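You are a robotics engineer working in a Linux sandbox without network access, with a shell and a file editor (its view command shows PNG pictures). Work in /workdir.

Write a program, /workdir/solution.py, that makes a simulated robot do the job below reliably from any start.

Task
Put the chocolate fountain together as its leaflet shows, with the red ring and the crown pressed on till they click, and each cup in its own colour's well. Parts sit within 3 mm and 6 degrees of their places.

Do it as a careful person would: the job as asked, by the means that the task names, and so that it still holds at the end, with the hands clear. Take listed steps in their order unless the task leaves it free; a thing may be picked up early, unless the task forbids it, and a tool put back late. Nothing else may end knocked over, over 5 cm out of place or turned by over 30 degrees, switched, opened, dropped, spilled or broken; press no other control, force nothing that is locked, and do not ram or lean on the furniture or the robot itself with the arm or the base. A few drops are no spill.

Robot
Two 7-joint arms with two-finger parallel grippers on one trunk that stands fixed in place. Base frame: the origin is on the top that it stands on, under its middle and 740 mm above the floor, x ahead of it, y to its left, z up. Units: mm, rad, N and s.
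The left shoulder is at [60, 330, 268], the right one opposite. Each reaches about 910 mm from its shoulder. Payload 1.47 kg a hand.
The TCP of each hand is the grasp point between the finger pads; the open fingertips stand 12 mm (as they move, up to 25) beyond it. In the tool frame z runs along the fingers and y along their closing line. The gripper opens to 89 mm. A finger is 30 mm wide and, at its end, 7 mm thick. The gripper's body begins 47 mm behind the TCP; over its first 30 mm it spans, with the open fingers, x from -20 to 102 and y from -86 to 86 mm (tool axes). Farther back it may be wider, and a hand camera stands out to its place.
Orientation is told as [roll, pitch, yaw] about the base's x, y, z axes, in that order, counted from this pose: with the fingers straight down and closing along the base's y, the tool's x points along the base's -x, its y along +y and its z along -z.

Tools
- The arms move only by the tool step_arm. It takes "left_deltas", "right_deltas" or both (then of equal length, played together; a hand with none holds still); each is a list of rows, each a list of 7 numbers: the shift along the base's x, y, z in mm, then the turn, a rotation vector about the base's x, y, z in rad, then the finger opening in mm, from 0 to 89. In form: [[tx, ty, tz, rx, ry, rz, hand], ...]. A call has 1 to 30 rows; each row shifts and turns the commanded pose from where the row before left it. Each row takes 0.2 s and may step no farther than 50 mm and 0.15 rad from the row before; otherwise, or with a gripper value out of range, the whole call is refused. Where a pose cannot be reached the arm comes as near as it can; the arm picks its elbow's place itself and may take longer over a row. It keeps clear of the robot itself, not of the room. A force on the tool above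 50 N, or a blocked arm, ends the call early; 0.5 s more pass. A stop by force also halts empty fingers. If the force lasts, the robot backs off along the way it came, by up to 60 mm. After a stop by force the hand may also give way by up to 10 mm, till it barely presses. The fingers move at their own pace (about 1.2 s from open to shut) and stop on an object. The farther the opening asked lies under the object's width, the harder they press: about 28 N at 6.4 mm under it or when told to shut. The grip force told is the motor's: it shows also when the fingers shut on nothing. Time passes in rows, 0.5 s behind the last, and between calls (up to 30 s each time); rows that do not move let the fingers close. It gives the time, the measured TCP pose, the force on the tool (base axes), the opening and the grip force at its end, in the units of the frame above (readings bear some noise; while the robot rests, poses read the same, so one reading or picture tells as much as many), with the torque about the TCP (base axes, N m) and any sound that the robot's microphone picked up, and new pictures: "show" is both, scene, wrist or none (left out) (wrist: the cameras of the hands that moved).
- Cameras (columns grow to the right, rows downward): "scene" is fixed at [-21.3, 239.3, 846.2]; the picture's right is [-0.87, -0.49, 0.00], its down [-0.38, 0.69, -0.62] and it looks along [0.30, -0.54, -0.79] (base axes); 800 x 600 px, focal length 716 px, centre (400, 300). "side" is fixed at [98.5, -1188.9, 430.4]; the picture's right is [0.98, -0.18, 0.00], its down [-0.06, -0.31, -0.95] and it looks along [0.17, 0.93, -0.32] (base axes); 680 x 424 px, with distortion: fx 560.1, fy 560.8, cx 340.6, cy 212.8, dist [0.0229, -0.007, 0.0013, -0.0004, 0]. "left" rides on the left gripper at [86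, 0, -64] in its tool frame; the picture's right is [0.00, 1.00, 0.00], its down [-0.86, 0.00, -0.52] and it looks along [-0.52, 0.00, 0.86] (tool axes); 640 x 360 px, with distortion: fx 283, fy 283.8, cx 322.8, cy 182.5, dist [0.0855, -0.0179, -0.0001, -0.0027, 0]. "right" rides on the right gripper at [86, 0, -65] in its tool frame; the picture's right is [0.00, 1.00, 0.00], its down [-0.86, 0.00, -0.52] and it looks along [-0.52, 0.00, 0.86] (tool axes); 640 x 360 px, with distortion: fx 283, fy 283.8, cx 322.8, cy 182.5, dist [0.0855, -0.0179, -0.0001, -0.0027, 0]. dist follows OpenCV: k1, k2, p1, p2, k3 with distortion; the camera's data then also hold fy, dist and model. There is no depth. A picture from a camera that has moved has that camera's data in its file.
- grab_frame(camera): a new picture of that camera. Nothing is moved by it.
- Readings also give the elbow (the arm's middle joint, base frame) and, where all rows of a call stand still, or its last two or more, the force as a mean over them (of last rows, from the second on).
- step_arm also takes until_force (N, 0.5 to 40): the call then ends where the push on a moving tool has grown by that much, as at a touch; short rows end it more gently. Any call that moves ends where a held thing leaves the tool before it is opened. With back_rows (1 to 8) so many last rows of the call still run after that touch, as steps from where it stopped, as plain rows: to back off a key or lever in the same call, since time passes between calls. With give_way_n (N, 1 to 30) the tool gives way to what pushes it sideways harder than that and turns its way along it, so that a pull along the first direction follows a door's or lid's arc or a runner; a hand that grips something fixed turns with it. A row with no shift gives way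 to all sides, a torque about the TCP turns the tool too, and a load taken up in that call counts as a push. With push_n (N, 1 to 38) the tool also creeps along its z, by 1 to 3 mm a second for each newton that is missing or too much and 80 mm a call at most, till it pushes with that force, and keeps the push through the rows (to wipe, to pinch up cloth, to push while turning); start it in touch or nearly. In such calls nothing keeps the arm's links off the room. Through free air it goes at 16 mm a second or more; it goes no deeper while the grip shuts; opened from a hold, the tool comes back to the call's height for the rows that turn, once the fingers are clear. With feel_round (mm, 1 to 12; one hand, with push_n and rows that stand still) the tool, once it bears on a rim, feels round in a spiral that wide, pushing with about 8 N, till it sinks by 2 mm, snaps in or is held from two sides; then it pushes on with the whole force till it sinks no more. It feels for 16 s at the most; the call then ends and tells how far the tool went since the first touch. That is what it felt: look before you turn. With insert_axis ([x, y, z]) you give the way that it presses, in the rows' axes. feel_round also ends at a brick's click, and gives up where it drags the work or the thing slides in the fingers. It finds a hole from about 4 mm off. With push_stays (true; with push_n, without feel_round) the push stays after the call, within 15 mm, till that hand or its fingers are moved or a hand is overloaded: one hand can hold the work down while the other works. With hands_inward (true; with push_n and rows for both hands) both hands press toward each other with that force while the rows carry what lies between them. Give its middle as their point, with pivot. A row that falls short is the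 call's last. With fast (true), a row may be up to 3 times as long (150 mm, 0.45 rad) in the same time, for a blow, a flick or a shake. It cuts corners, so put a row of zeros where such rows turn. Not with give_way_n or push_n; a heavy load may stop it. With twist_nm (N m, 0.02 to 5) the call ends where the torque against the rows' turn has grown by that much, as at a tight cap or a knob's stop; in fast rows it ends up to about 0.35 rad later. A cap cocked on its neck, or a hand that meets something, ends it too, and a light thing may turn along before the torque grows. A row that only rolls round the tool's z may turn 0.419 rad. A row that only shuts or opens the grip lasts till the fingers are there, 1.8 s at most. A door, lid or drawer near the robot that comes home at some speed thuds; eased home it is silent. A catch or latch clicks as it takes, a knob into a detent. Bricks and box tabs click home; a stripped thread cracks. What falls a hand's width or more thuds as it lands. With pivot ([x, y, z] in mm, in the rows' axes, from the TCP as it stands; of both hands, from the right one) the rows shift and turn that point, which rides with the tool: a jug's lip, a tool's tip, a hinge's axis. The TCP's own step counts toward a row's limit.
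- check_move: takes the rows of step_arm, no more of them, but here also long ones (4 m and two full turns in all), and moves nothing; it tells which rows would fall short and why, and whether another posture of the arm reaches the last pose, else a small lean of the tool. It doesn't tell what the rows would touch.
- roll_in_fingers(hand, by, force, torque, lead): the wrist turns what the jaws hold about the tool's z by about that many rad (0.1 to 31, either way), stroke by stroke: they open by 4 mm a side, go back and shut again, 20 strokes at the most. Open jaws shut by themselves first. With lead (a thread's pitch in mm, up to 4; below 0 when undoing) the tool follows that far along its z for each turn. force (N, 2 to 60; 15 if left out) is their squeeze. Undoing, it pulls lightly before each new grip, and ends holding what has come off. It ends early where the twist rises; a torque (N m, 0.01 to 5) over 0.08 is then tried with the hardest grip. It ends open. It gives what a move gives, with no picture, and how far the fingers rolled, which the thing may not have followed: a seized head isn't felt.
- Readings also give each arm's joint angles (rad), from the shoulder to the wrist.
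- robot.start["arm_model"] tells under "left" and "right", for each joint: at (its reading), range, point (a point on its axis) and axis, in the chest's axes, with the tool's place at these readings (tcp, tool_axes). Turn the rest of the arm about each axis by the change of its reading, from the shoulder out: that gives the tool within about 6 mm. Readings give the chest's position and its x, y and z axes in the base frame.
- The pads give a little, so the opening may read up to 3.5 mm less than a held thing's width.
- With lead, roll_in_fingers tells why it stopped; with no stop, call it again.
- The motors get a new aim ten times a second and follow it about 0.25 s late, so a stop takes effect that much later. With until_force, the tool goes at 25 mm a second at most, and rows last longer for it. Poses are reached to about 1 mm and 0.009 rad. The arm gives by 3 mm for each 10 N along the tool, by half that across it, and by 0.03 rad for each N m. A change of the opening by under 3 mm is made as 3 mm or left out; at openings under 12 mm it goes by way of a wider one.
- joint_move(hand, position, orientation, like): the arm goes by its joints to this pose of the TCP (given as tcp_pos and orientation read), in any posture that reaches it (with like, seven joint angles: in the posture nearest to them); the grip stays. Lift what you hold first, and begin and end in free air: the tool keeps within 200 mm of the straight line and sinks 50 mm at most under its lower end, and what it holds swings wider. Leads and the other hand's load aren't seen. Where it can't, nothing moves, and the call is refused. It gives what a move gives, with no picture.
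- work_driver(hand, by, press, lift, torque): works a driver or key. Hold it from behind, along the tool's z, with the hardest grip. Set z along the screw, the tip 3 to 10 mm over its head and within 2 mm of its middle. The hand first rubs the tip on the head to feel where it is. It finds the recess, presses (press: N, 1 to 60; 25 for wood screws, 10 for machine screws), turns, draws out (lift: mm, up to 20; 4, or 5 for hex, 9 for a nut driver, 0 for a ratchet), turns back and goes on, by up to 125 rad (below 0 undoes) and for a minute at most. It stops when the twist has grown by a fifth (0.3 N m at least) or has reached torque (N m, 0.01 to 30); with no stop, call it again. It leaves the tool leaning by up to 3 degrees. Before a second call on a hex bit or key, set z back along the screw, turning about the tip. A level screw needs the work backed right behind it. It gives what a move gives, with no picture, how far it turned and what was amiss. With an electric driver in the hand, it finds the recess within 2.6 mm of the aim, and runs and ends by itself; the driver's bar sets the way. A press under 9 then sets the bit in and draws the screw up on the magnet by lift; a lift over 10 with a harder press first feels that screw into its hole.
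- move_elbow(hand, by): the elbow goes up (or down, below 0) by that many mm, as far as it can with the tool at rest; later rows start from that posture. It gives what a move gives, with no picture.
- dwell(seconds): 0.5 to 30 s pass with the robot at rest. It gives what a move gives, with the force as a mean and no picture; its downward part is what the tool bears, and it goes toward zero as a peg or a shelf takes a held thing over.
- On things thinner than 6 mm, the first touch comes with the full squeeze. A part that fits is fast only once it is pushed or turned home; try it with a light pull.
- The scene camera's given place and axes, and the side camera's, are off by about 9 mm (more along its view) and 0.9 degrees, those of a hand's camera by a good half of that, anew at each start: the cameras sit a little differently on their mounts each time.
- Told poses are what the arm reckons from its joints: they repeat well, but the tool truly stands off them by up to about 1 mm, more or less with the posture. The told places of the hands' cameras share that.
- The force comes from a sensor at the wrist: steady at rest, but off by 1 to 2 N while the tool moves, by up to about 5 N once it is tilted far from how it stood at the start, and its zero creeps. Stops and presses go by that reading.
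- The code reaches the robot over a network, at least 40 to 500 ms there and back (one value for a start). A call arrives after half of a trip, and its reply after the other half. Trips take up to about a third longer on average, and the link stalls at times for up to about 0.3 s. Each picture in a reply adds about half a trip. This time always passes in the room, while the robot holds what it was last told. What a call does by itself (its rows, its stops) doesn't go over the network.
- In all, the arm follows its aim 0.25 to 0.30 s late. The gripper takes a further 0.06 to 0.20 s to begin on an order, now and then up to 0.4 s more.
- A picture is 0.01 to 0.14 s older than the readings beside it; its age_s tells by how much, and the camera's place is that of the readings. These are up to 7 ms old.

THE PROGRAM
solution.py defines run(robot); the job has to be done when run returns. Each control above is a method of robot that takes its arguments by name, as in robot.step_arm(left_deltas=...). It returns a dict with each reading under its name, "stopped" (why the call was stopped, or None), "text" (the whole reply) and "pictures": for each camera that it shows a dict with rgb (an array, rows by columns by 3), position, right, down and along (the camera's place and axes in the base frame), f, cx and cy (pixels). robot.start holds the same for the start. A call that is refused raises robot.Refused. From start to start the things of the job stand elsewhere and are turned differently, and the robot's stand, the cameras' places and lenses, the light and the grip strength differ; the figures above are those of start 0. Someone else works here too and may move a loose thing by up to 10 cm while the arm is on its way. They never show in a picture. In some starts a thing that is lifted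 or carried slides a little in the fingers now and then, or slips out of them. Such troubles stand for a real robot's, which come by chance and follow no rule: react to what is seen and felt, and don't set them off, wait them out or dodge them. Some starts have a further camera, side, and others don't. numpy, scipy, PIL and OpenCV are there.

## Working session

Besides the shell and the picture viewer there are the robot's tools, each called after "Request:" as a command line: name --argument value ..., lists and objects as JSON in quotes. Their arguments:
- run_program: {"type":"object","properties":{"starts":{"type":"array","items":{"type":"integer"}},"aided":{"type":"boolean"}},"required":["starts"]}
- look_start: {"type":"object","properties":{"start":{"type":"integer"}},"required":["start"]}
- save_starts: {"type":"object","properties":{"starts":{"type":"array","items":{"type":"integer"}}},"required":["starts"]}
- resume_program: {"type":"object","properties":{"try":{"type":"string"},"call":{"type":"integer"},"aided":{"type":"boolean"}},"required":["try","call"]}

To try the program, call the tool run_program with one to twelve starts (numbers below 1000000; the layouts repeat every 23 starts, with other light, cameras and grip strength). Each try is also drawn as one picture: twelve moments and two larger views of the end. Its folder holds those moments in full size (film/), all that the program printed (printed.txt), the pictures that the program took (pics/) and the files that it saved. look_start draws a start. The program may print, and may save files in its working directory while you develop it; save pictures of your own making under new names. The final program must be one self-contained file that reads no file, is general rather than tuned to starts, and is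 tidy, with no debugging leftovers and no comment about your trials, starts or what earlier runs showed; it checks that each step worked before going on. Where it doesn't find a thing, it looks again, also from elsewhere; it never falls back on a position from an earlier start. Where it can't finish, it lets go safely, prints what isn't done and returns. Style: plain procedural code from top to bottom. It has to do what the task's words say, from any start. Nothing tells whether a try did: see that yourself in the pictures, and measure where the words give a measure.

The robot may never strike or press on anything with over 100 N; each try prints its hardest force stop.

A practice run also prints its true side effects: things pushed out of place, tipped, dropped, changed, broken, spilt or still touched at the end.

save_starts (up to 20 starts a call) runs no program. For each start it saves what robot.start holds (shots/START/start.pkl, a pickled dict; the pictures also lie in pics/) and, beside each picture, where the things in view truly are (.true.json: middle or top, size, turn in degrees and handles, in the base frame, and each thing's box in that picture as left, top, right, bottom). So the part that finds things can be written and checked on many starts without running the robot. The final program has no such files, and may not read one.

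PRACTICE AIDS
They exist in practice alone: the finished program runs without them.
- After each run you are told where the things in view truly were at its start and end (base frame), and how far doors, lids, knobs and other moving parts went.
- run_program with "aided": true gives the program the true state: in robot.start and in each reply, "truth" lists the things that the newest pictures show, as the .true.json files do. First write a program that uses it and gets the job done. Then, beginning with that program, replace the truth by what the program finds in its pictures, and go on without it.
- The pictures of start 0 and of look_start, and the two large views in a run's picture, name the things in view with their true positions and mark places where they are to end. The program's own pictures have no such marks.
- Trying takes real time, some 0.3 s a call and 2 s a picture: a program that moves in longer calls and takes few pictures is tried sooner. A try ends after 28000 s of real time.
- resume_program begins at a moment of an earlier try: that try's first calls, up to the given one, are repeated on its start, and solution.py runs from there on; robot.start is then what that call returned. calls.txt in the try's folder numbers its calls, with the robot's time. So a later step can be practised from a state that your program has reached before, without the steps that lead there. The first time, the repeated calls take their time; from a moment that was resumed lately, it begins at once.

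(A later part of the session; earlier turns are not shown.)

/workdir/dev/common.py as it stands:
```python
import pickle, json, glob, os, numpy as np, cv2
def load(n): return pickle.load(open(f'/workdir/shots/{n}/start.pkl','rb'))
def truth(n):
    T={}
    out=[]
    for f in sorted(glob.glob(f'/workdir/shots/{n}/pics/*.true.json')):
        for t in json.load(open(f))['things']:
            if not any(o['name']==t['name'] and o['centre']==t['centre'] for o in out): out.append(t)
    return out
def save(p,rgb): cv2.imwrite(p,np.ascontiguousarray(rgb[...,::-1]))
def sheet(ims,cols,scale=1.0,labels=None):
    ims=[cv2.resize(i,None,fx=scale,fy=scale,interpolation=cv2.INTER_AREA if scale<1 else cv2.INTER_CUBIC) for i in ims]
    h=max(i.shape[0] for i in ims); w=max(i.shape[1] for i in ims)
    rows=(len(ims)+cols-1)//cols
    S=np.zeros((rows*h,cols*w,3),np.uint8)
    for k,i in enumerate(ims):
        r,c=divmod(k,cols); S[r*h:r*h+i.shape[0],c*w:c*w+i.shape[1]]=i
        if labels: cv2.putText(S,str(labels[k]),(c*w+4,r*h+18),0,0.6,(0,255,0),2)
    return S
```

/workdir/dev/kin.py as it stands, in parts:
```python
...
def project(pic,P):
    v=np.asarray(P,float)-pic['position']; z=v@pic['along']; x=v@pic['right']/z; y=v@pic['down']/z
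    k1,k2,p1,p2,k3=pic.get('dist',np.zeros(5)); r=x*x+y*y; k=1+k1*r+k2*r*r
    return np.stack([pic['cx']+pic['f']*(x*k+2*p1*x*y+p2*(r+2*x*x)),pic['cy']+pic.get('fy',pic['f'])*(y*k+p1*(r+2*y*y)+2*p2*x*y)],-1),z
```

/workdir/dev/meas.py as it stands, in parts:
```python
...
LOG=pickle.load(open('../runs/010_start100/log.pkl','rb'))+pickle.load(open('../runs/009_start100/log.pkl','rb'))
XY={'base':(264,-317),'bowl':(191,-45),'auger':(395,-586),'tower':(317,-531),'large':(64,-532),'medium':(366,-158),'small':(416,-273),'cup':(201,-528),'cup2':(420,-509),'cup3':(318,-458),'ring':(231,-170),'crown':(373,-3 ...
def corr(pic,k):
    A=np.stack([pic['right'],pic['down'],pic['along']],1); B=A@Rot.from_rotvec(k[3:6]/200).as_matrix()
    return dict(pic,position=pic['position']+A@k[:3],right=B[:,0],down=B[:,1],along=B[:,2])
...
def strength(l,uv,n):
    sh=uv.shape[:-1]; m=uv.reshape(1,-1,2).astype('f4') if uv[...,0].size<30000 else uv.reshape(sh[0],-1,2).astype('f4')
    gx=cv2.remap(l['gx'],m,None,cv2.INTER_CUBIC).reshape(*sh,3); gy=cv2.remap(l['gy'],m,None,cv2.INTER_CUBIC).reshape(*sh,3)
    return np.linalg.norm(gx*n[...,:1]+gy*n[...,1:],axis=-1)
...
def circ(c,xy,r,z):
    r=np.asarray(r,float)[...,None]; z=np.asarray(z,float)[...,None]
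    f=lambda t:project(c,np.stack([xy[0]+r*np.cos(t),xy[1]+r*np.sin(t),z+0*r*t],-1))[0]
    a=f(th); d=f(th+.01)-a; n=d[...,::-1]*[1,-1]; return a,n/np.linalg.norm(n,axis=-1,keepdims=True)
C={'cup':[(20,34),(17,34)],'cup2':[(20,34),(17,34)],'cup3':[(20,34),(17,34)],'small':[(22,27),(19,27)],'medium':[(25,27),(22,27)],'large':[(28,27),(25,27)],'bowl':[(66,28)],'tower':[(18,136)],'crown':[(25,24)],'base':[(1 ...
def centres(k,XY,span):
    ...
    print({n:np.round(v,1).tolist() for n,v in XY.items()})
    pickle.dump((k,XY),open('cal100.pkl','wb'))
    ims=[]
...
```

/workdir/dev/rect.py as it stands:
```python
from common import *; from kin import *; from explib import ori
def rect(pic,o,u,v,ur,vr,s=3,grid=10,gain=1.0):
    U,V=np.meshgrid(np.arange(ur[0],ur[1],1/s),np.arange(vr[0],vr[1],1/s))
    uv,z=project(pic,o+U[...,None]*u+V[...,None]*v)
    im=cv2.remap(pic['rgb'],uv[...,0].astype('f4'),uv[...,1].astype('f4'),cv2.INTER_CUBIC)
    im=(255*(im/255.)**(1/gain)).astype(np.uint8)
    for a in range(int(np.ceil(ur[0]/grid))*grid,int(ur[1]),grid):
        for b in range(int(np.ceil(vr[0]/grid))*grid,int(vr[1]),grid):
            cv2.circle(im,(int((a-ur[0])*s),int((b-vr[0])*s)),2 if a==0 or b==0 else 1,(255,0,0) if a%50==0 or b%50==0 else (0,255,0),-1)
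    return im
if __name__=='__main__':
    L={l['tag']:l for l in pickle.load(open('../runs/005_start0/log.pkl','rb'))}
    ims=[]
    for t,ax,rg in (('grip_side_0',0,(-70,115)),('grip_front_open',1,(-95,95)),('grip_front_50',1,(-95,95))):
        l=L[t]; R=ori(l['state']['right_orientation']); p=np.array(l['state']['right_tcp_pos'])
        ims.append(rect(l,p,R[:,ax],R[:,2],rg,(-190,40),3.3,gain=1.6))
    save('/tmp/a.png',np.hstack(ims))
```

View /tmp/a.png

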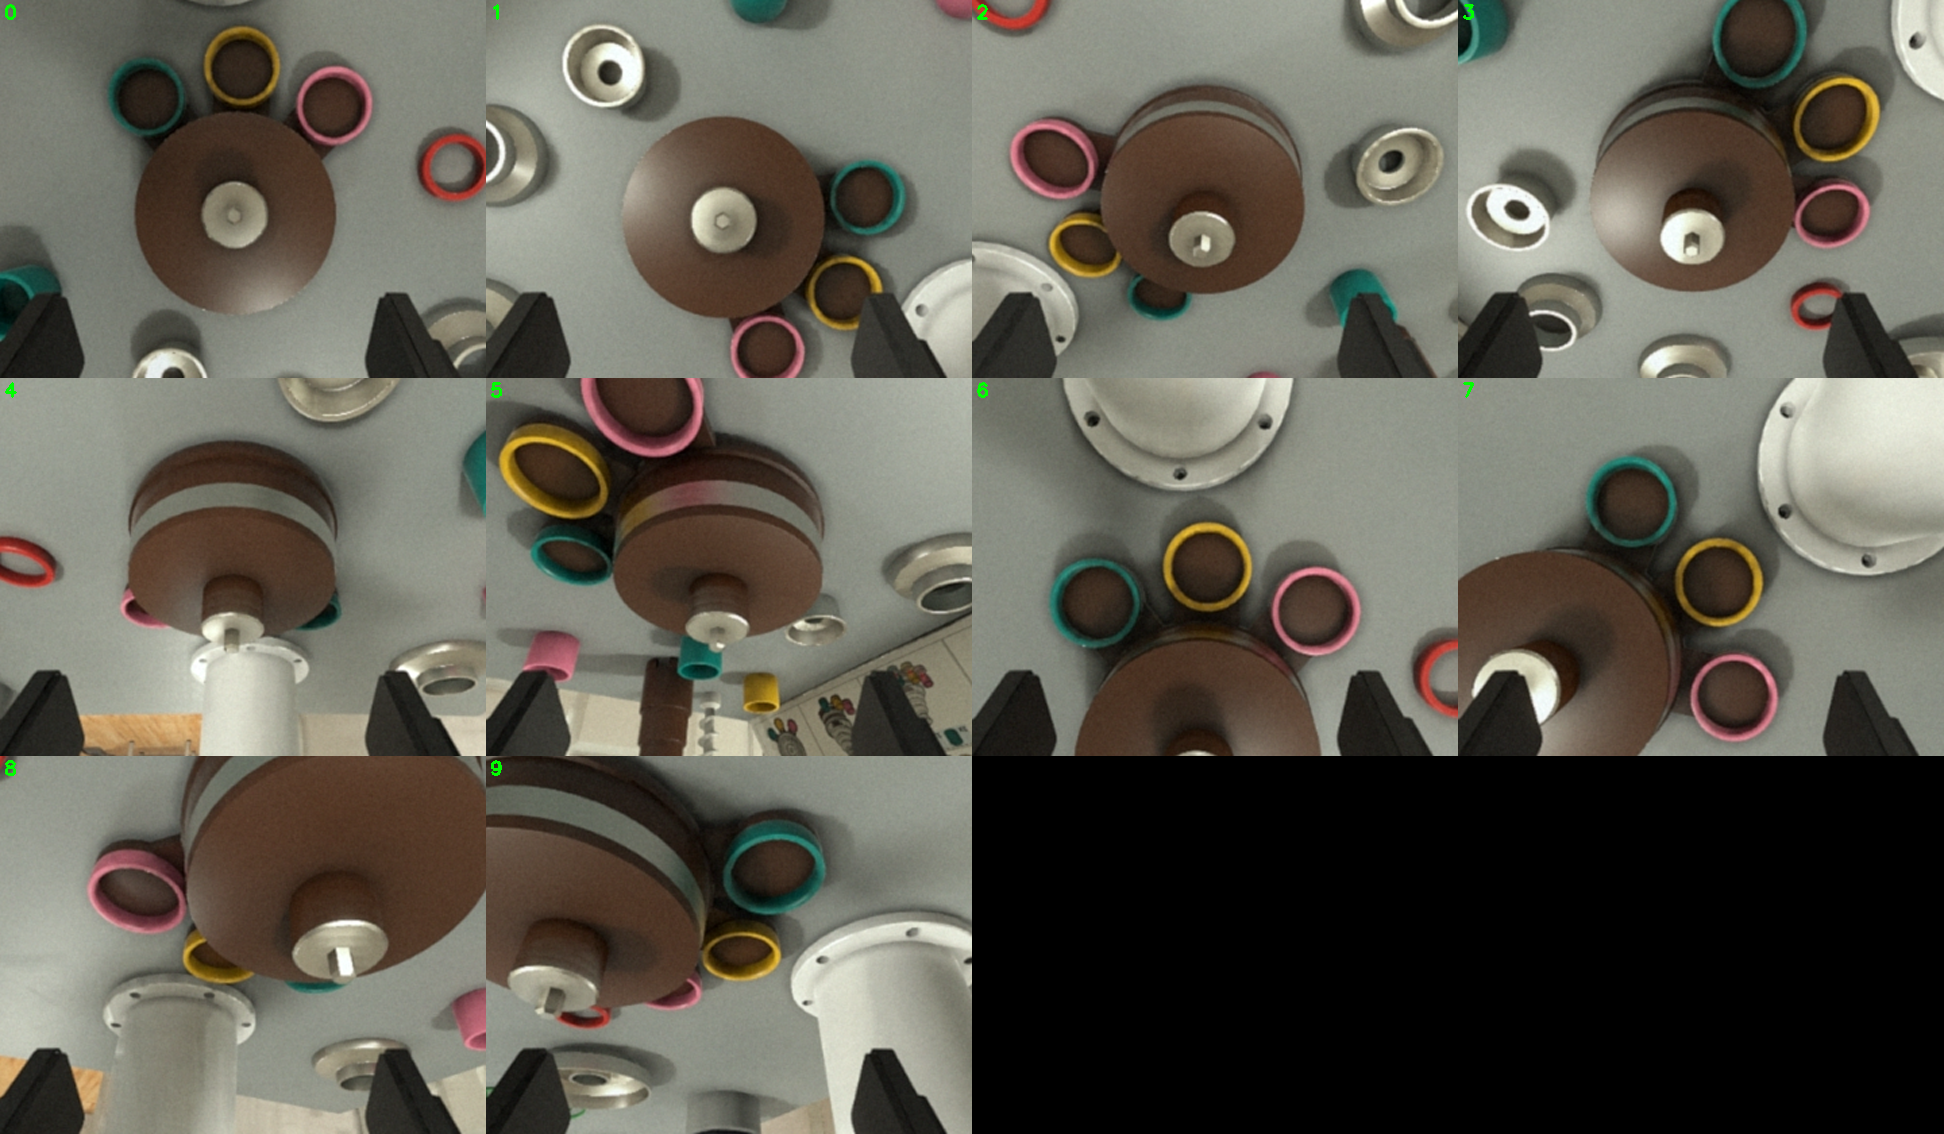

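View /tmp/b.png

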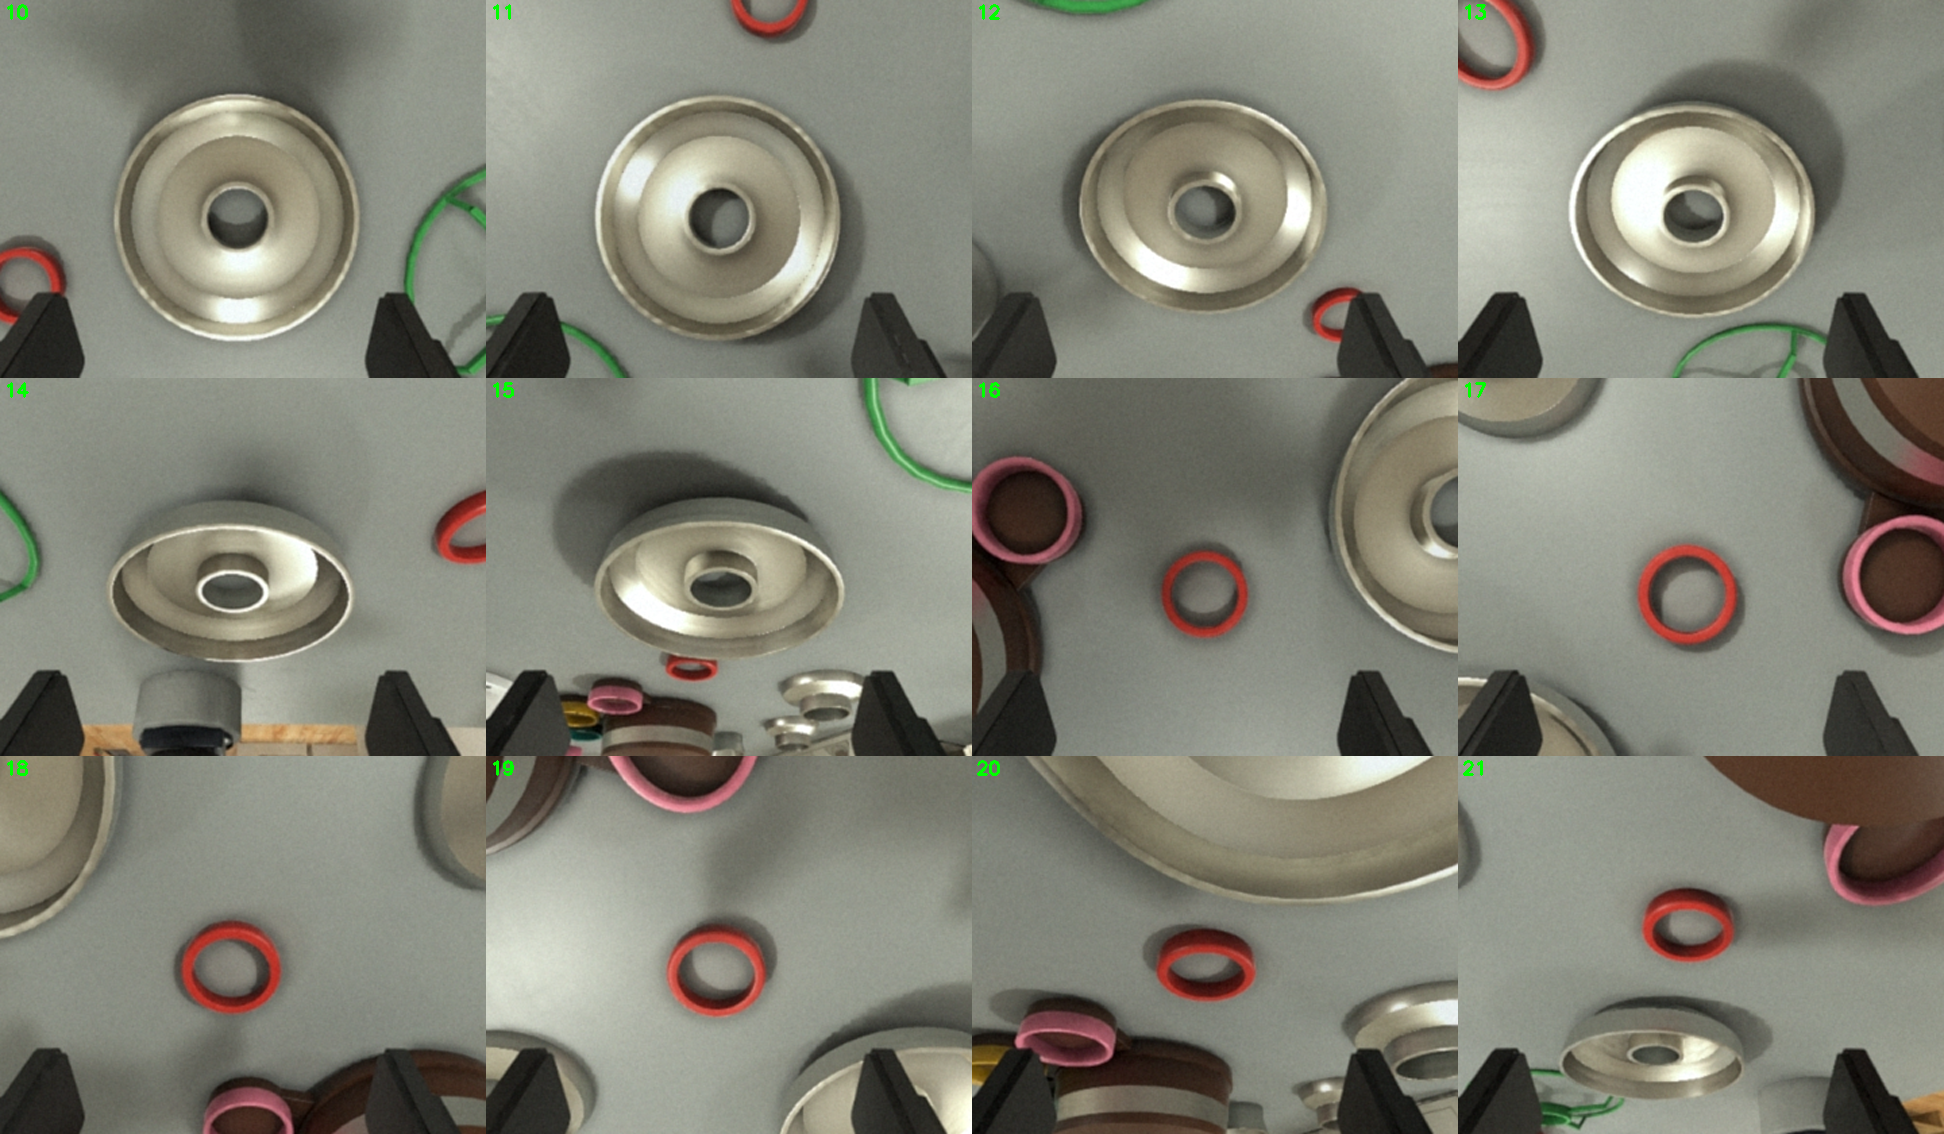

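```bash
cd /workdir/dev; cat > meas2.py <<'E'
from meas import *
XY['bowl']=(191,-45)
C.update({'cup':[(20.2,34),(16.8,34)],'cup2':[(20.2,34),(16.8,34)],'cup3':[(20.2,34),(16.8,34)],'small':[(21.5,27),(17.75,27)],'medium':[(24.3,27),(20.75,27)],'large':[(27.3,27),(23.6,27)],'bowl':[(66,28),(63.3,28)],'tower':[(17.5,136)],'crown':[(24.75,24),(21.75,24)],'base':[(17,76.5)]})
k=pickle.load(open('cal100.pkl','rb'))[0]; names=list(C)
for span in (7,2,2):
    obs=centres(k,XY,span)
    def f(x):
        return np.concatenate([project(corr(LOG[i],x),[*x[6+2*names.index(n):8+2*names.index(n)],C[n][0][1]])[0]-uv for i,n,uv in obs])
    s=least_squares(f,np.r_[k,np.ravel([XY[n] for n in names])],loss='cauchy',f_scale=0.5); k=s.x[:6]
    for j,n in enumerate(names): XY[n]=s.x[6+2*j:8+2*j]
    print(len(obs),k.round(2),np.percentile(abs(s.fun),[50,80,95]).round(2))
print({n:np.round(v,1).tolist() for n,v in XY.items()})
for n in names:
    e=s.fun.reshape(-1,2)[[o[1]==n for o in obs]]; print(n,len(e),np.median(abs(e),0).round(2),np.median(e,0).round(2))
pickle.dump((k,XY),open('cal100b.pkl','wb'))
ims=[]
for n,rm,zm in (('base',70,95),('bowl',70,35),('large',57,35),('medium',50,35),('small',40,35),('crown',32,35),('ring',28,35),('cup',26,40),('tower',32,145),('auger',20,130)):
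    r,z=np.meshgrid(np.arange(2,rm,0.25),np.arange(zm,-3,-0.25)); H=np.zeros(r.shape); V=[l for l in LOG if l['tag']==n or n=='base' and l['tag']=='well']
    for l in V:
        a,nn=circ(corr(l,k),XY[n],r,z); H+=np.sqrt(strength(l,a,nn)).mean(-1)/len(V)
    H=H-cv2.GaussianBlur(H,(0,0),8); pk=(H==cv2.dilate(H,np.ones((9,7))))&(H>0.3*H.max())
    print(n,len(V),[(float(r[i,j]),float(z[i,j]),round(float(H[i,j]*100))) for i,j in sorted(zip(*np.nonzero(pk)),key=lambda t:-H[t])[:14]])
E
time python3 meas2.py
```

```text
104 [ 5.87  1.16 -8.45 -1.11  1.34 -0.88] [0.32 0.85 2.37]
103 [ 5.8   1.12 -8.44 -1.12  1.4  -0.89] [0.32 0.83 2.38]
103 [ 5.8   1.09 -8.45 -1.14  1.4  -0.91] [0.31 0.84 2.4 ]
{'base': [261.4, -318.0], 'bowl': [-1351532.6, -15459.7], 'auger': [395, -586], 'tower': [316.6, -531.4], 'large': [62.8, -533.1], 'medium': [366.0, -158.2], 'small': [415.5, -274.0], 'cup': [200.7, -528.6], 'cup2': [419.9, -510.4], 'cup3': [317.9, -458.8], 'ring': [231, -170], 'crown': [373.2, -360.8]}
cup 14 [0.19 0.36] [-0.05 -0.19]
cup2 12 [0.16 0.29] [ 0.   -0.03]
cup3 12 [0.28 0.45] [-0.1   0.23]
small 14 [0.42 0.28] [-0.03 -0.05]
medium 9 [0.19 0.21] [-0.    0.04]
large 6 [0.22 0.12] [ 0.2  -0.11]
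bowl 0 [nan nan] [nan nan]
tower 9 [0.55 1.42] [-0.03  1.42]
crown 14 [0.25 0.4 ] [ 0.06 -0.01]
base 13 [0.94 1.57] [0.33 1.57]
base 10 [(17.0, 74.75, 24), (57.75, 50.0, 15), (4.0, 76.0, 10), (59.25, 45.25, 10), (2.75, 87.5, 8)]
bowl 6 []
large 4 [(23.75, 27.0, 20), (48.0, 9.25, 17), (24.0, 12.25, 15), (46.75, 14.0, 12), (46.0, 16.75, 11), (49.75, 2.25, 11), (50.75, -1.25, 10), (44.25, 23.0, 10), (43.5, 26.0, 9), (2.0, 27.5, 8), (2.75, 7.25, 8), (25.0, 5.0, 8), (26.75, 10.5, 7), (27.25, 27.0, 7)]
medium 6 [(21.0, 27.0, 27), (39.0, 9.25, 14), (21.25, 12.25, 13), (24.25, 26.75, 11)]
small 6 [(17.75, 27.0, 27), (21.5, 27.0, 14), (18.0, 12.5, 11), (31.0, 9.0, 11), (19.75, 10.5, 10), (22.5, 16.75, 8), (22.5, 18.75, 8)]
crown 6 [(7.5, 12.75, 30), (25.0, 24.0, 20), (21.75, 24.0, 14), (7.5, 18.5, 13), (7.25, 22.25, 12), (8.0, 2.75, 12), (7.25, 25.25, 12), (6.75, 34.75, 11), (6.75, 32.25, 10)]
ring 6 [(17.0, 9.5, 9), (22.0, 8.75, 8), (22.5, 1.25, 5), (17.5, 1.0, 5), (20.0, -1.5, 4)]
cup 6 [(16.75, 34.0, 26), (20.25, 34.0, 10)]
tower 6 [(14.25, 136.0, 23), (17.5, 134.25, 12), (2.0, 140.5, 11), (2.0, 130.75, 8), (21.0, 110.5, 8), (23.5, 81.75, 8), (26.5, 51.25, 8), (23.25, 84.25, 7), (20.75, 112.0, 7)]
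auger 6 [(4.25, 121.0, 8), (12.5, 87.5, 6), (12.0, 91.0, 6), (5.0, 118.0, 5), (12.75, 73.25, 5), (11.0, 104.25, 4), (13.25, 68.0, 4), (13.75, 57.5, 4), (5.25, 94.75, 4), (6.0, 81.25, 4), (8.75, 123.5, 4), (5.25, 37.25, 4), (10.25, 111.5, 4), (10.75, 108.75, 3)]
numpy/_core/fromnumeric.py:3860: RuntimeWarning: Mean of empty slice.
  return _methods._mean(a, axis=axis, dtype=dtype,
numpy/_core/_methods.py:136: RuntimeWarning: invalid value encountered in divide
  ret = um.true_divide(

real	0m31.441s
user	0m29.896s
sys	0m4.430s
```

```bash
cd /workdir/dev; cat > meas3.py <<'E'
from meas import *
k,XY0=pickle.load(open('cal100b.pkl','rb')); XY0['bowl']=(191,-45)
XY={n:np.array(v,float) for n,v in XY0.items()}
XY['base']=np.array([262.5,-318.])
for j,a in enumerate((-39,0,39)): XY['well%d'%j]=XY['base']+95*np.array([np.cos(np.radians(178.5+a)),np.sin(np.radians(178.5+a))])
G={'cup':[(20.2,34),(16.8,34)],'small':[(21.5,27),(17.75,27),(31,9.25)],'medium':[(24.3,27),(21,27),(39,9.25)],'large':[(27.3,27),(23.75,27),(48,9.25)],'bowl':[(66,28),(63.3,28)],'tower':[(14.25,136)],'crown':[(25,24),(21.75,24),(7.5,12.75)],'base':[(17,74.75),(58,50)],'well':[(21.5,18),(25,18)]}
def hough(n,xy,V,rm,zm,r0=2):
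    r,z=np.meshgrid(np.arange(r0,rm,0.25),np.arange(zm,-3,-0.25)); H=np.zeros(r.shape)
    for l in V:
        a,nn=circ(corr(l,k),xy,r,z); H+=np.sqrt(strength(l,a,nn)).mean(-1)/len(V)
    H=H-cv2.GaussianBlur(H,(0,0),8); pk=(H==cv2.dilate(H,np.ones((9,7))))&(H>0.25*H.max())
    return H.max(),[(float(r[i,j]),float(z[i,j]),round(float(H[i,j]*100))) for i,j in sorted(zip(*np.nonzero(pk)),key=lambda t:-H[t])[:12]]
from scipy.optimize import minimize
def fit(n,V,cs):
    def f(x):
        s=0
        for l in V:
            a,nn=circ(corr(l,k),x[:2],x[2::2],x[3::2]); s+=np.sqrt(strength(l,a,nn)).mean()
        return -s/len(V)
    best=None
    for d in ((0,0),(1.5,0),(-1.5,0),(0,1.5),(0,-1.5)):
        x0=np.r_[XY[n]+d,np.ravel(cs)]
        s=minimize(f,x0,method='Nelder-Mead',options=dict(initial_simplex=np.vstack([x0,x0+0.7*np.eye(len(x0))]),xatol=0.03,fatol=1e-4))
        if best is None or s.fun<best.fun: best=s
    XY[n]=best.x[:2]; print(n,best.x.round(2),round(best.fun,3))
for n in ('base','bowl','tower','well0','well1','well2'):
    V=[l for l in LOG if l['tag']==n or n[:4] in('base','well') and l['tag'] in('well','base')]
    if n[:4]=='well': V=[LOG[i] for i in (0,1,3,6,7)]
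    fit(n,V,G[n.strip('012')])
    print(hough(n,XY[n],V,*{'base':(70,95),'bowl':(70,35),'tower':(32,145),'well':(30,30)}[n.strip('012')]))
for j in range(3):
    d=XY['well%d'%j]-XY['base']; print(np.hypot(*d),np.degrees(np.arctan2(d[1],d[0])))
pickle.dump((k,XY),open('cal100c.pkl','wb'))
E
time python3 meas3.py
```

```text
base [ 261.45 -317.72   17.01   74.91   57.93   49.87] -0.519
(np.float64(0.24641840572411916), [(17.0, 75.0, 25), (57.75, 50.0, 15), (4.0, 76.25, 10), (59.25, 45.5, 10), (2.75, 87.5, 8), (18.0, 51.75, 7), (17.75, 60.5, 6)])
bowl [190.19 -45.    65.94  28.02  62.94  27.77] -0.456
(np.float64(0.24651427058086617), [(17.25, 15.75, 25), (62.75, 27.75, 14), (66.0, 28.0, 13), (60.5, 14.25, 11), (49.0, 3.75, 10), (16.5, 24.0, 8), (17.75, 7.5, 8), (16.25, 28.5, 7), (21.0, 16.0, 7), (18.5, -1.25, 7), (66.75, 24.75, 7), (15.75, 34.5, 6)])
tower [ 316.66 -532.13   14.34  136.31] -0.709
(np.float64(0.29004022713512057), [(14.25, 136.25, 29), (17.5, 134.25, 16), (2.0, 140.5, 12), (21.0, 110.75, 10), (20.75, 112.75, 10), (23.25, 84.25, 10), (23.5, 82.5, 10), (2.0, 131.0, 9), (26.5, 52.25, 9), (19.25, 123.75, 8), (20.25, 117.25, 8), (26.5, 55.0, 8)])
well0 [ 191.78 -254.41   20.32   18.02   24.39   18.83] -0.623
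(np.float64(0.17715527945098408), [(20.25, 18.75, 18), (24.5, 19.25, 14), (22.25, 5.5, 5), (21.75, 26.5, 5), (24.25, 10.5, 5)])
well1 [ 167.69 -314.37   20.08   18.12   24.29   19.22] -0.638
(np.float64(0.1689626302347783), [(20.0, 18.25, 17), (24.25, 19.75, 15), (20.75, 9.25, 13), (21.5, 1.5, 9), (23.25, 28.5, 7), (25.75, 7.0, 7)])
well2 [ 187.61 -375.64   20.4    18.68   24.1    19.17] -0.518
(np.float64(0.11396694914564892), [(19.75, 14.5, 11), (20.25, 19.0, 11), (24.25, 19.25, 10), (21.5, 26.75, 5)])
94.14243280734246 137.73941165596378
93.81714388441311 177.95184373162073
93.8488342982143 -141.88967109002675
real	0m24.032s
user	0m22.221s
sys	0m4.147s
```

```bash
cd /workdir/dev; cat > /tmp/v.py <<'E'
import sys; sys.path.insert(0,'/workdir/dev')
from meas import *
from rect import rect
k,XY=pickle.load(open('cal100c.pkl','rb'))
def side(i,n,rm,zr,s):
    c=corr(LOG[i],k); o=np.r_[XY[n],0]; d=o-c['position']; u=np.array([d[1],-d[0],0]); u/=np.linalg.norm(u)
    return rect(c,o,u,np.array([0,0,-1.]),(-rm,rm),(-zr[1],-zr[0]),s,10,1.3)
save('/tmp/a.png',sheet([side(44,'cup',32,(-20,55),7),side(45,'cup',32,(-20,55),7),side(38,'crown',32,(-25,50),7),side(39,'crown',32,(-25,50),7),side(20,'ring',32,(-25,50),7),side(8,'well2',32,(-25,50),7),side(9,'well2',32,(-25,50),7),side(5,'well0',32,(-25,50),7)],4))
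save('/tmp/b.png',sheet([side(50,'tower',35,(-25,155),5),side(51,'tower',35,(-25,155),5),side(56,'auger',35,(-25,155),5),side(57,'auger',35,(-25,155),5),side(4,'base',35,(-25,155),5)],5))
E
python3 /tmp/v.py
```

```text
(no output)
```

View /tmp/a.png

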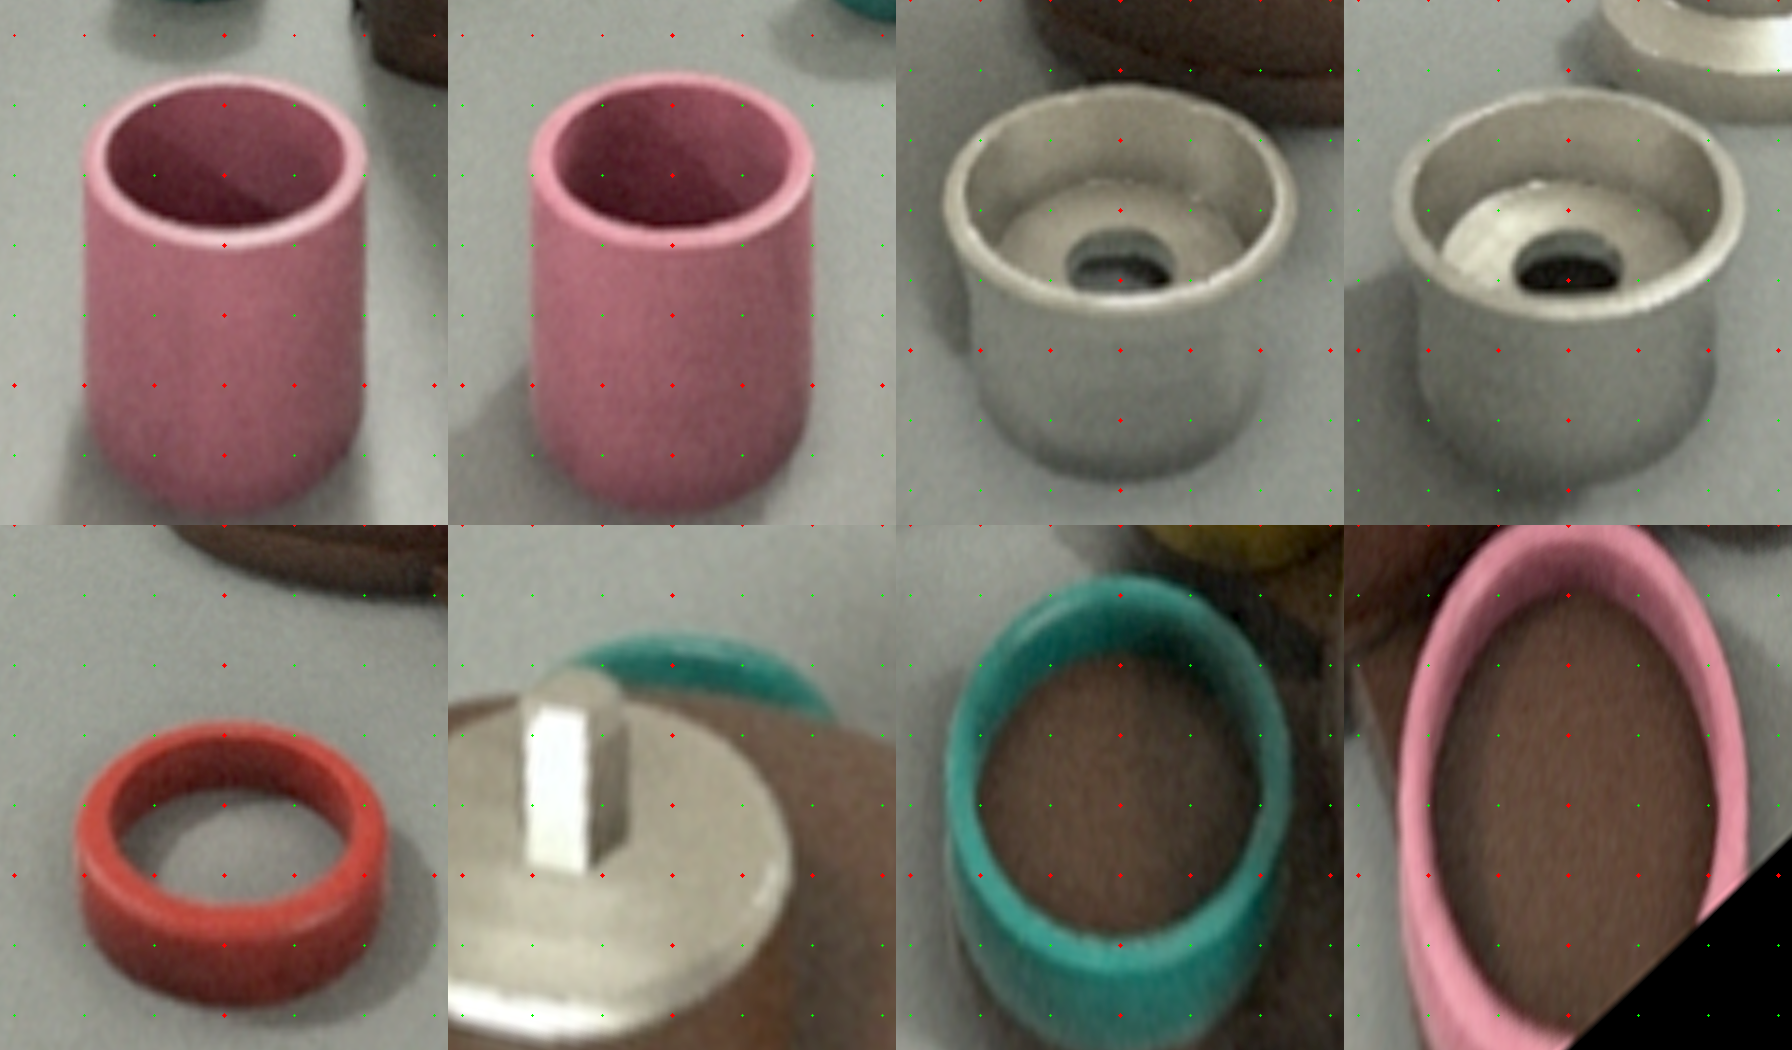

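View /tmp/b.png

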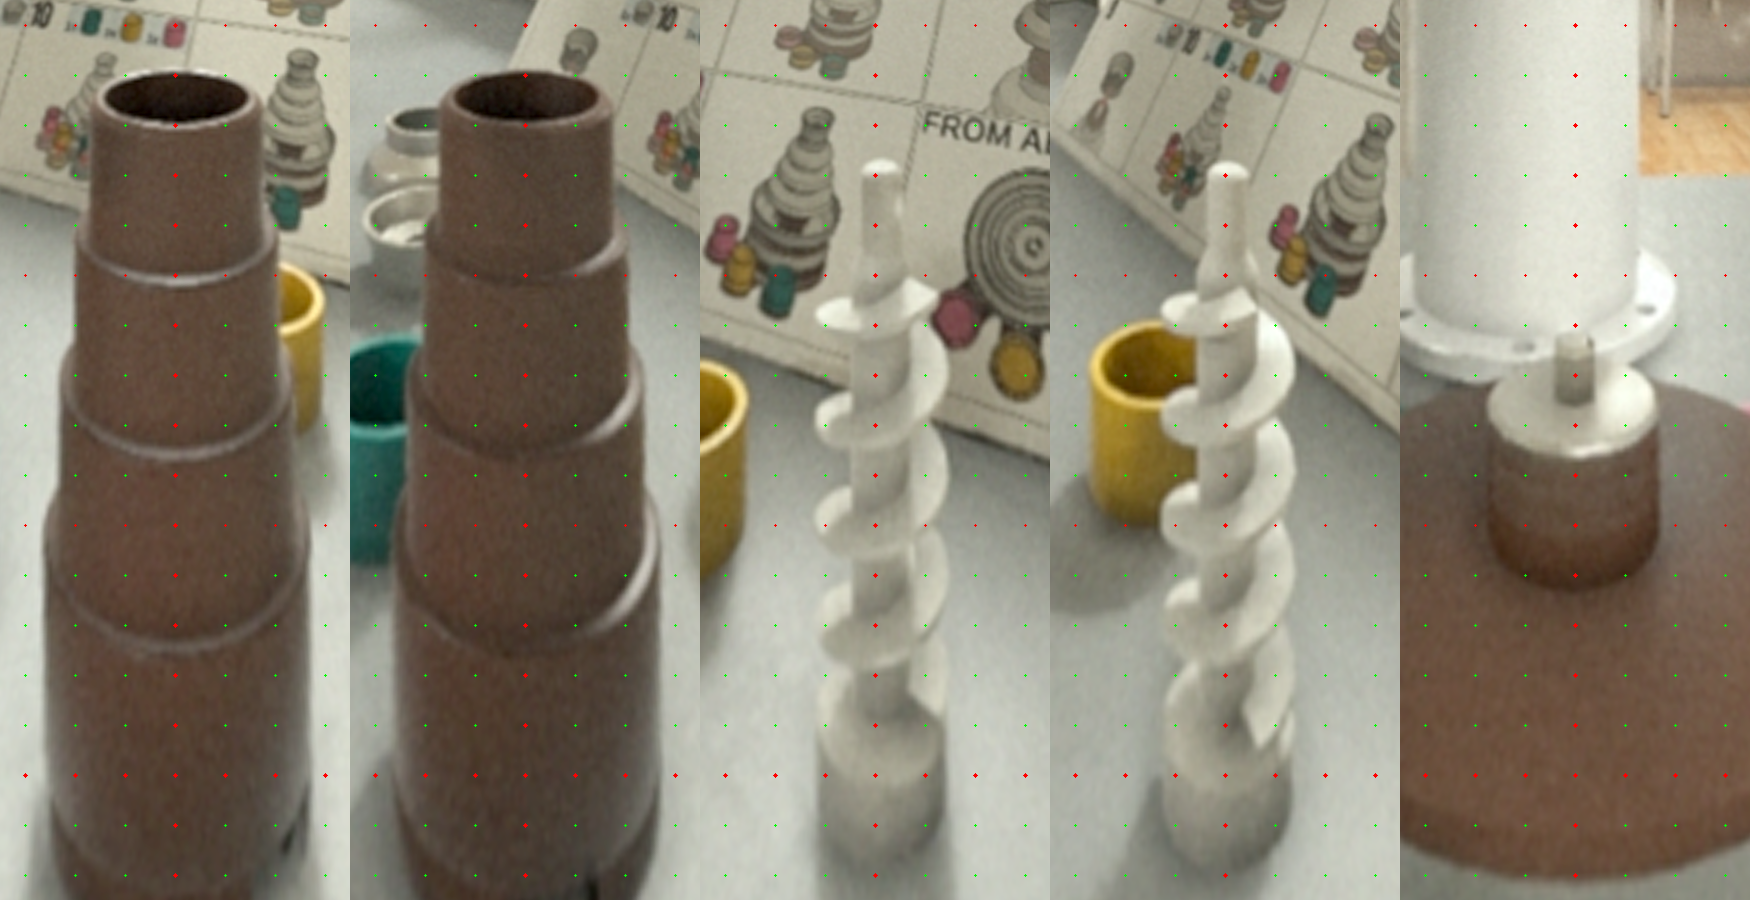

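```bash
cd /workdir/dev
cat > /tmp/v.py <<'E'
import sys; sys.path.insert(0,'/workdir/dev')
from common import *
from collections import defaultdict
O=defaultdict(list)
for n in range(40):
    T=truth(n)
    for t in T: O[t['name']].append((n,t))
for k,v in O.items():
    c=np.array([t['centre'] for n,t in v]); print(k,len(v),v[0][1].get('size'),c.min(0),c.max(0))
print(truth(0)[:3])
for n in range(23):
    T=truth(n)+(truth(n+23) if n+23<40 else [])
    d={}
    for t in T:
        if not any(np.hypot(*np.subtract(t['centre'],c)[:2])<5 for c in d.get(t['name'],[])): d.setdefault(t['name'],[]).append(t['centre'])
    print(n,' '.join(k.replace('fountain','').replace('tier','').strip()[:6]+str([tuple(int(x) for x in c[:2]) for c in v]).replace(' ','') for k,v in d.items()))
E
python3 /tmp/v.py
```

```text
fountain base 40 [169.0, 182.0, 87.0] [ 211. -400.   44.] [317. -65.  44.]
fountain bowl 40 [132.0, 132.0, 28.0] [  47. -183.   14.] [271. 149.  14.]
fountain auger 40 [26.0, 27.0, 122.0] [ 283. -669.   61.] [ 498. -247.   61.]
fountain tower 40 [53.0, 53.0, 136.0] [ 114. -641.   68.] [ 472. -269.   68.]
large fountain tier 40 [104.0, 104.0, 27.0] [   7. -558.   14.] [ 267. -252.   14.]
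medium fountain tier 40 [86.0, 86.0, 27.0] [ 266. -223.   14.] [538. 120.  14.]
small fountain tier 40 [70.0, 70.0, 27.0] [ 354. -334.   14.] [550. -21.  14.]
topping cup 120 [40.0, 40.0, 34.0] [  82. -650.   17.] [ 503. -105.   17.]
sealing ring 40 [42.0, 44.0, 10.0] [ 120. -170.    5.] [566. 163.   5.]
fountain crown 40 [48.0, 50.0, 24.0] [ 135. -575.   12.] [526. -80.  12.]
spinner crank 22 None [ 714. -200.  288.] [764.  50. 288.]
salad oil bottle 31 [56.0, 56.0, 198.0] [670. -70. 259.] [770. 230. 259.]
lid 21 [32.0, 32.0, 16.0] [670. -70. 354.] [770. 230. 354.]
fountain leaflet 16 [420.0, 193.0, 265.0] [ 578. -380.  133.] [ 637. -171.  133.]
bee guard 40 [15.0, 15.0, 14.0] [362.  20.   7.] [462. 320.   7.]
feeder flower 26 [30.0, 30.0, 10.0] [355.  62.   5.] [406. 312.   5.]
perch ring 1 [149.0, 149.0, 24.0] [230. 130.  12.] [230. 130.  12.]
[{'name': 'fountain base', 'centre': [211.0, -206.0, 44.0], 'size': [169.0, 182.0, 87.0], 'yaw': -90.0, 'tilt': 0, 'foot_top_z': [0.0, 87.0]}, {'name': 'fountain bowl', 'centre': [190.0, -21.0, 14.0], 'size': [132.0, 132.0, 28.0], 'yaw': 172.0, 'tilt': 0, 'foot_top_z': [0.0, 28.0]}, {'name': 'fountain auger', 'centre': [283.0, -482.0, 61.0], 'size': [26.0, 27.0, 122.0], 'yaw': -94.0, 'tilt': 0, 'foot_top_z': [0.0, 122.0]}]
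0 base[(211,-206)] bowl[(190,-21)] auger[(283,-482)] tower[(410,-407)] large[(181,-434)] medium[(360,-70)] small[(354,-169)] toppin[(300,-407),(393,-521),(311,-346)] sealin[(410,27)] crown[(364,-271)] spinne[(714,-100)] salad [(720,80)] lid[(720,80)] leafle[(578,-330)] bee gu[(412,170)]
1 base[(258,-75)] bowl[(92,149)] auger[(368,-330)] tower[(454,-269)] large[(237,-283)] medium[(434,120)] small[(432,-24)] toppin[(449,-345),(493,-181),(407,-191)] sealin[(555,141)] crown[(455,-115)] spinne[(764,50)] leafle[(637,-171)] salad [(770,230)] lid[(770,230)] feeder[(406,312)] bee gu[(462,320)]
2 base[(298,-270)] bowl[(186,-100)] auger[(287,-575)] tower[(461,-321)] large[(182,-438)] medium[(448,11)] small[(368,-103)] toppin[(478,-421),(480,-526),(357,-390)] sealin[(306,-9)] crown[(351,-460)] salad [(770,30)] bee gu[(462,120)] spinne[(764,-150)] feeder[(406,112)] lid[(770,30)] leafle[(634,-380)]
3 base[(231,-309)] bowl[(182,-90)] auger[(352,-549)] tower[(232,-617)] large[(134,-503)] medium[(345,-146)] small[(395,-260)] toppin[(420,-573),(318,-460),(503,-140)] sealin[(359,-6)] crown[(405,-381)] bee gu[(412,70)] feeder[(356,62)] lid[(720,-20)] salad [(720,-20)] spinne[(714,-200)]
4 base[(248,-320)] bowl[(170,-91)] auger[(345,-581)] tower[(411,-573)] large[(69,-467)] medium[(346,-112)] small[(400,-276)] toppin[(250,-604),(393,-392),(199,-456)] sealin[(364,-16)] crown[(448,-80)] salad [(720,-20)] lid[(720,-20)] bee gu[(412,70)] spinne[(714,-200)]
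5 base[(270,-272)] bowl[(243,-89)] auger[(336,-558)] tower[(350,-439)] large[(221,-505)] medium[(538,-54)] small[(469,-181)] toppin[(447,-553),(406,-368),(376,-105)] sealin[(404,41)] crown[(446,-304)] spinne[(764,-150)] salad [(770,30)] bee gu[(462,120),(462,175)] lid[(770,30)] feeder[(406,112)]
6 base[(314,-271)] bowl[(167,-5)] auger[(364,-569)] tower[(459,-522)] large[(151,-495)] medium[(410,-120)] small[(480,-218)] toppin[(468,-297),(304,-470),(400,-404)] sealin[(549,-92)] crown[(303,-110)] lid[(770,30)] salad [(770,30)] spinne[(764,-150)] bee gu[(462,120)] leafle[(634,-380)]
7 base[(211,-314)] bowl[(195,-26)] auger[(386,-522)] tower[(372,-445)] large[(260,-488)] medium[(362,-103)] small[(356,-266)] toppin[(464,-396),(488,-578),(449,-498)] sealin[(566,-101)] crown[(471,-314)] leafle[(634,-380)] feeder[(406,112),(405,172)] bee gu[(462,120)] spinne[(764,-150)] salad [(770,30)]
8 base[(235,-316)] bowl[(191,-45)] auger[(395,-586)] tower[(317,-531)] large[(64,-532)] medium[(366,-158)] small[(416,-273)] toppin[(201,-528),(420,-509),(318,-458)] sealin[(231,-170)] crown[(373,-360)] lid[(720,-20)] salad [(720,-20)] spinne[(714,-200)] bee gu[(412,70)] feeder[(356,62)]
9 base[(317,-288)] bowl[(271,-99)] auger[(295,-427)] tower[(396,-478)] large[(178,-510)] medium[(472,-119)] small[(468,-238)] toppin[(394,-552),(471,-464),(165,-260)] sealin[(473,-1)] crown[(477,-362)] spinne[(764,-150)] bee gu[(462,120)] salad [(770,30)] feeder[(406,112),(405,172)] leafle[(628,-374)]
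10 base[(223,-287)] bowl[(235,-91)] auger[(310,-528)] tower[(391,-549)] large[(189,-558)] medium[(364,-115)] small[(409,-253)] toppin[(82,-422),(412,-472),(265,-414)] sealin[(511,-124)] crown[(400,-372)] feeder[(356,62),(355,122)] bee gu[(412,70),(412,125)] perch [(230,130)] salad [(720,-20)]
11 base[(245,-400)] bowl[(98,-183)] auger[(339,-669)] tower[(114,-641)] large[(7,-520)] medium[(266,-223)] small[(452,-161)] toppin[(387,-411),(364,-597),(387,-506)] sealin[(276,-98)] crown[(257,-575)] salad [(670,-70)] lid[(670,-70)] bee gu[(362,20),(362,75)]
12 base[(240,-328)] bowl[(174,-132)] auger[(314,-622)] tower[(411,-496)] large[(164,-494)] medium[(458,-125)] small[(422,-264)] toppin[(400,-580),(342,-179),(274,-486)] sealin[(326,-8)] crown[(422,-407)] salad [(720,-20)] spinne[(714,-200)] bee gu[(412,70)] feeder[(356,62)] lid[(720,-20)]
13 base[(226,-325)] bowl[(209,-128)] auger[(365,-616)] tower[(335,-524)] large[(142,-536)] medium[(356,-133)] small[(407,-334)] toppin[(270,-618),(365,-434),(255,-535)] sealin[(349,-20)] crown[(526,-149)] lid[(720,-20)] salad [(720,-20)] spinne[(714,-200)] bee gu[(412,70)] feeder[(356,62)]
14 base[(303,-131)] bowl[(184,86)] auger[(369,-445)] tower[(458,-273)] large[(260,-377)] medium[(433,49)] small[(461,-86)] toppin[(477,-405),(377,-313),(98,-143)] sealin[(517,152)] crown[(469,-187)] spinne[(764,-50)] leafle[(634,-280)] feeder[(406,212)] bee gu[(462,220)]
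15 base[(241,-65)] bowl[(188,118)] auger[(418,-247)] tower[(444,-325)] large[(210,-252)] medium[(457,116)] small[(444,-21)] toppin[(196,-358),(378,-108),(359,-242)] sealin[(317,145)] crown[(449,-169)] leafle[(630,-171)] salad [(770,230)] lid[(770,230)] feeder[(406,312)] spinne[(764,50)]
16 base[(274,-262)] bowl[(139,-71)] auger[(498,-468)] tower[(436,-539)] large[(185,-441)] medium[(456,-212)] small[(550,-99)] toppin[(342,-467),(451,-385),(308,-551)] sealin[(324,-8)] crown[(443,-310)] bee gu[(462,120),(462,175)] feeder[(406,112),(405,172)] salad [(770,30)] leafle[(634,-380)]
17 base[(260,-292)] bowl[(133,-83)] auger[(371,-564)] tower[(441,-454)] large[(267,-514)] medium[(460,-51)] small[(446,-176)] toppin[(363,-471),(479,-525),(418,-325)] sealin[(271,-35)] crown[(135,-472)] lid[(770,30)] salad [(770,30)] spinne[(764,-150)] leafle[(634,-380)]
18 base[(240,-135)] bowl[(178,103)] auger[(365,-418)] tower[(428,-458)] large[(195,-334)] medium[(447,-23)] small[(396,-125)] toppin[(388,-322),(463,-310),(257,-460)] sealin[(296,163)] crown[(432,-213)] leafle[(634,-280)] feeder[(406,212)]
19 base[(248,-320)] bowl[(47,-176)] auger[(296,-534)] tower[(399,-544)] large[(142,-504)] medium[(359,-167)] small[(471,-129)] toppin[(323,-611),(301,-466),(234,-608)] sealin[(249,-140)] crown[(419,-409)] salad [(720,-20)] lid[(720,-20)] bee gu[(412,70)] spinne[(714,-200)]
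20 base[(298,-270)] bowl[(180,-82)] auger[(383,-571)] tower[(472,-526)] large[(211,-455)] medium[(334,-103)] small[(469,-228)] toppin[(391,-493),(474,-402),(120,-203)] sealin[(370,24)] crown[(464,-331)] feeder[(406,112),(405,172)] bee gu[(462,120)] leafle[(634,-380)]
21 base[(239,-305)] bowl[(228,-136)] auger[(289,-595)] tower[(202,-604)] large[(62,-474)] medium[(397,-124)] small[(389,-251)] toppin[(417,-398),(404,-545),(230,-459)] sealin[(120,-27)] crown[(335,-531)] salad [(720,-20)] bee gu[(412,70),(412,125)] feeder[(356,62)]
22 base[(269,-374)] bowl[(86,-130)] auger[(301,-638)] tower[(364,-533)] large[(166,-534)] medium[(360,-220)] small[(521,-173)] toppin[(259,-569),(240,-650),(270,-250)] sealin[(215,-42)] crown[(410,-337)] salad [(720,-70)] lid[(720,-70)] bee gu[(412,20),(412,75)]
```

```bash
cd /workdir/dev; cat > /tmp/v.py <<'E'
import sys; sys.path.insert(0,'/workdir/dev')
from common import *
ims=[];lab=[]
for n in (10,11,13,22,33,34):
    s=load(n)
    for c in ('scene','left','side'):
        if c in s['pictures']: ims.append(cv2.resize(s['pictures'][c]['rgb'],(480,360 if c=='scene' else 280))); lab.append(f'{n}{c}')
save('/tmp/a.png',sheet(ims[:16],4,1,lab))
L=pickle.load(open('/workdir/runs/009_start100/log.pkl','rb'))
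save('/tmp/b.png',sheet([l['rgb'] for l in L],3,1))
E
python3 /tmp/v.py
```

```text
(no output)
```

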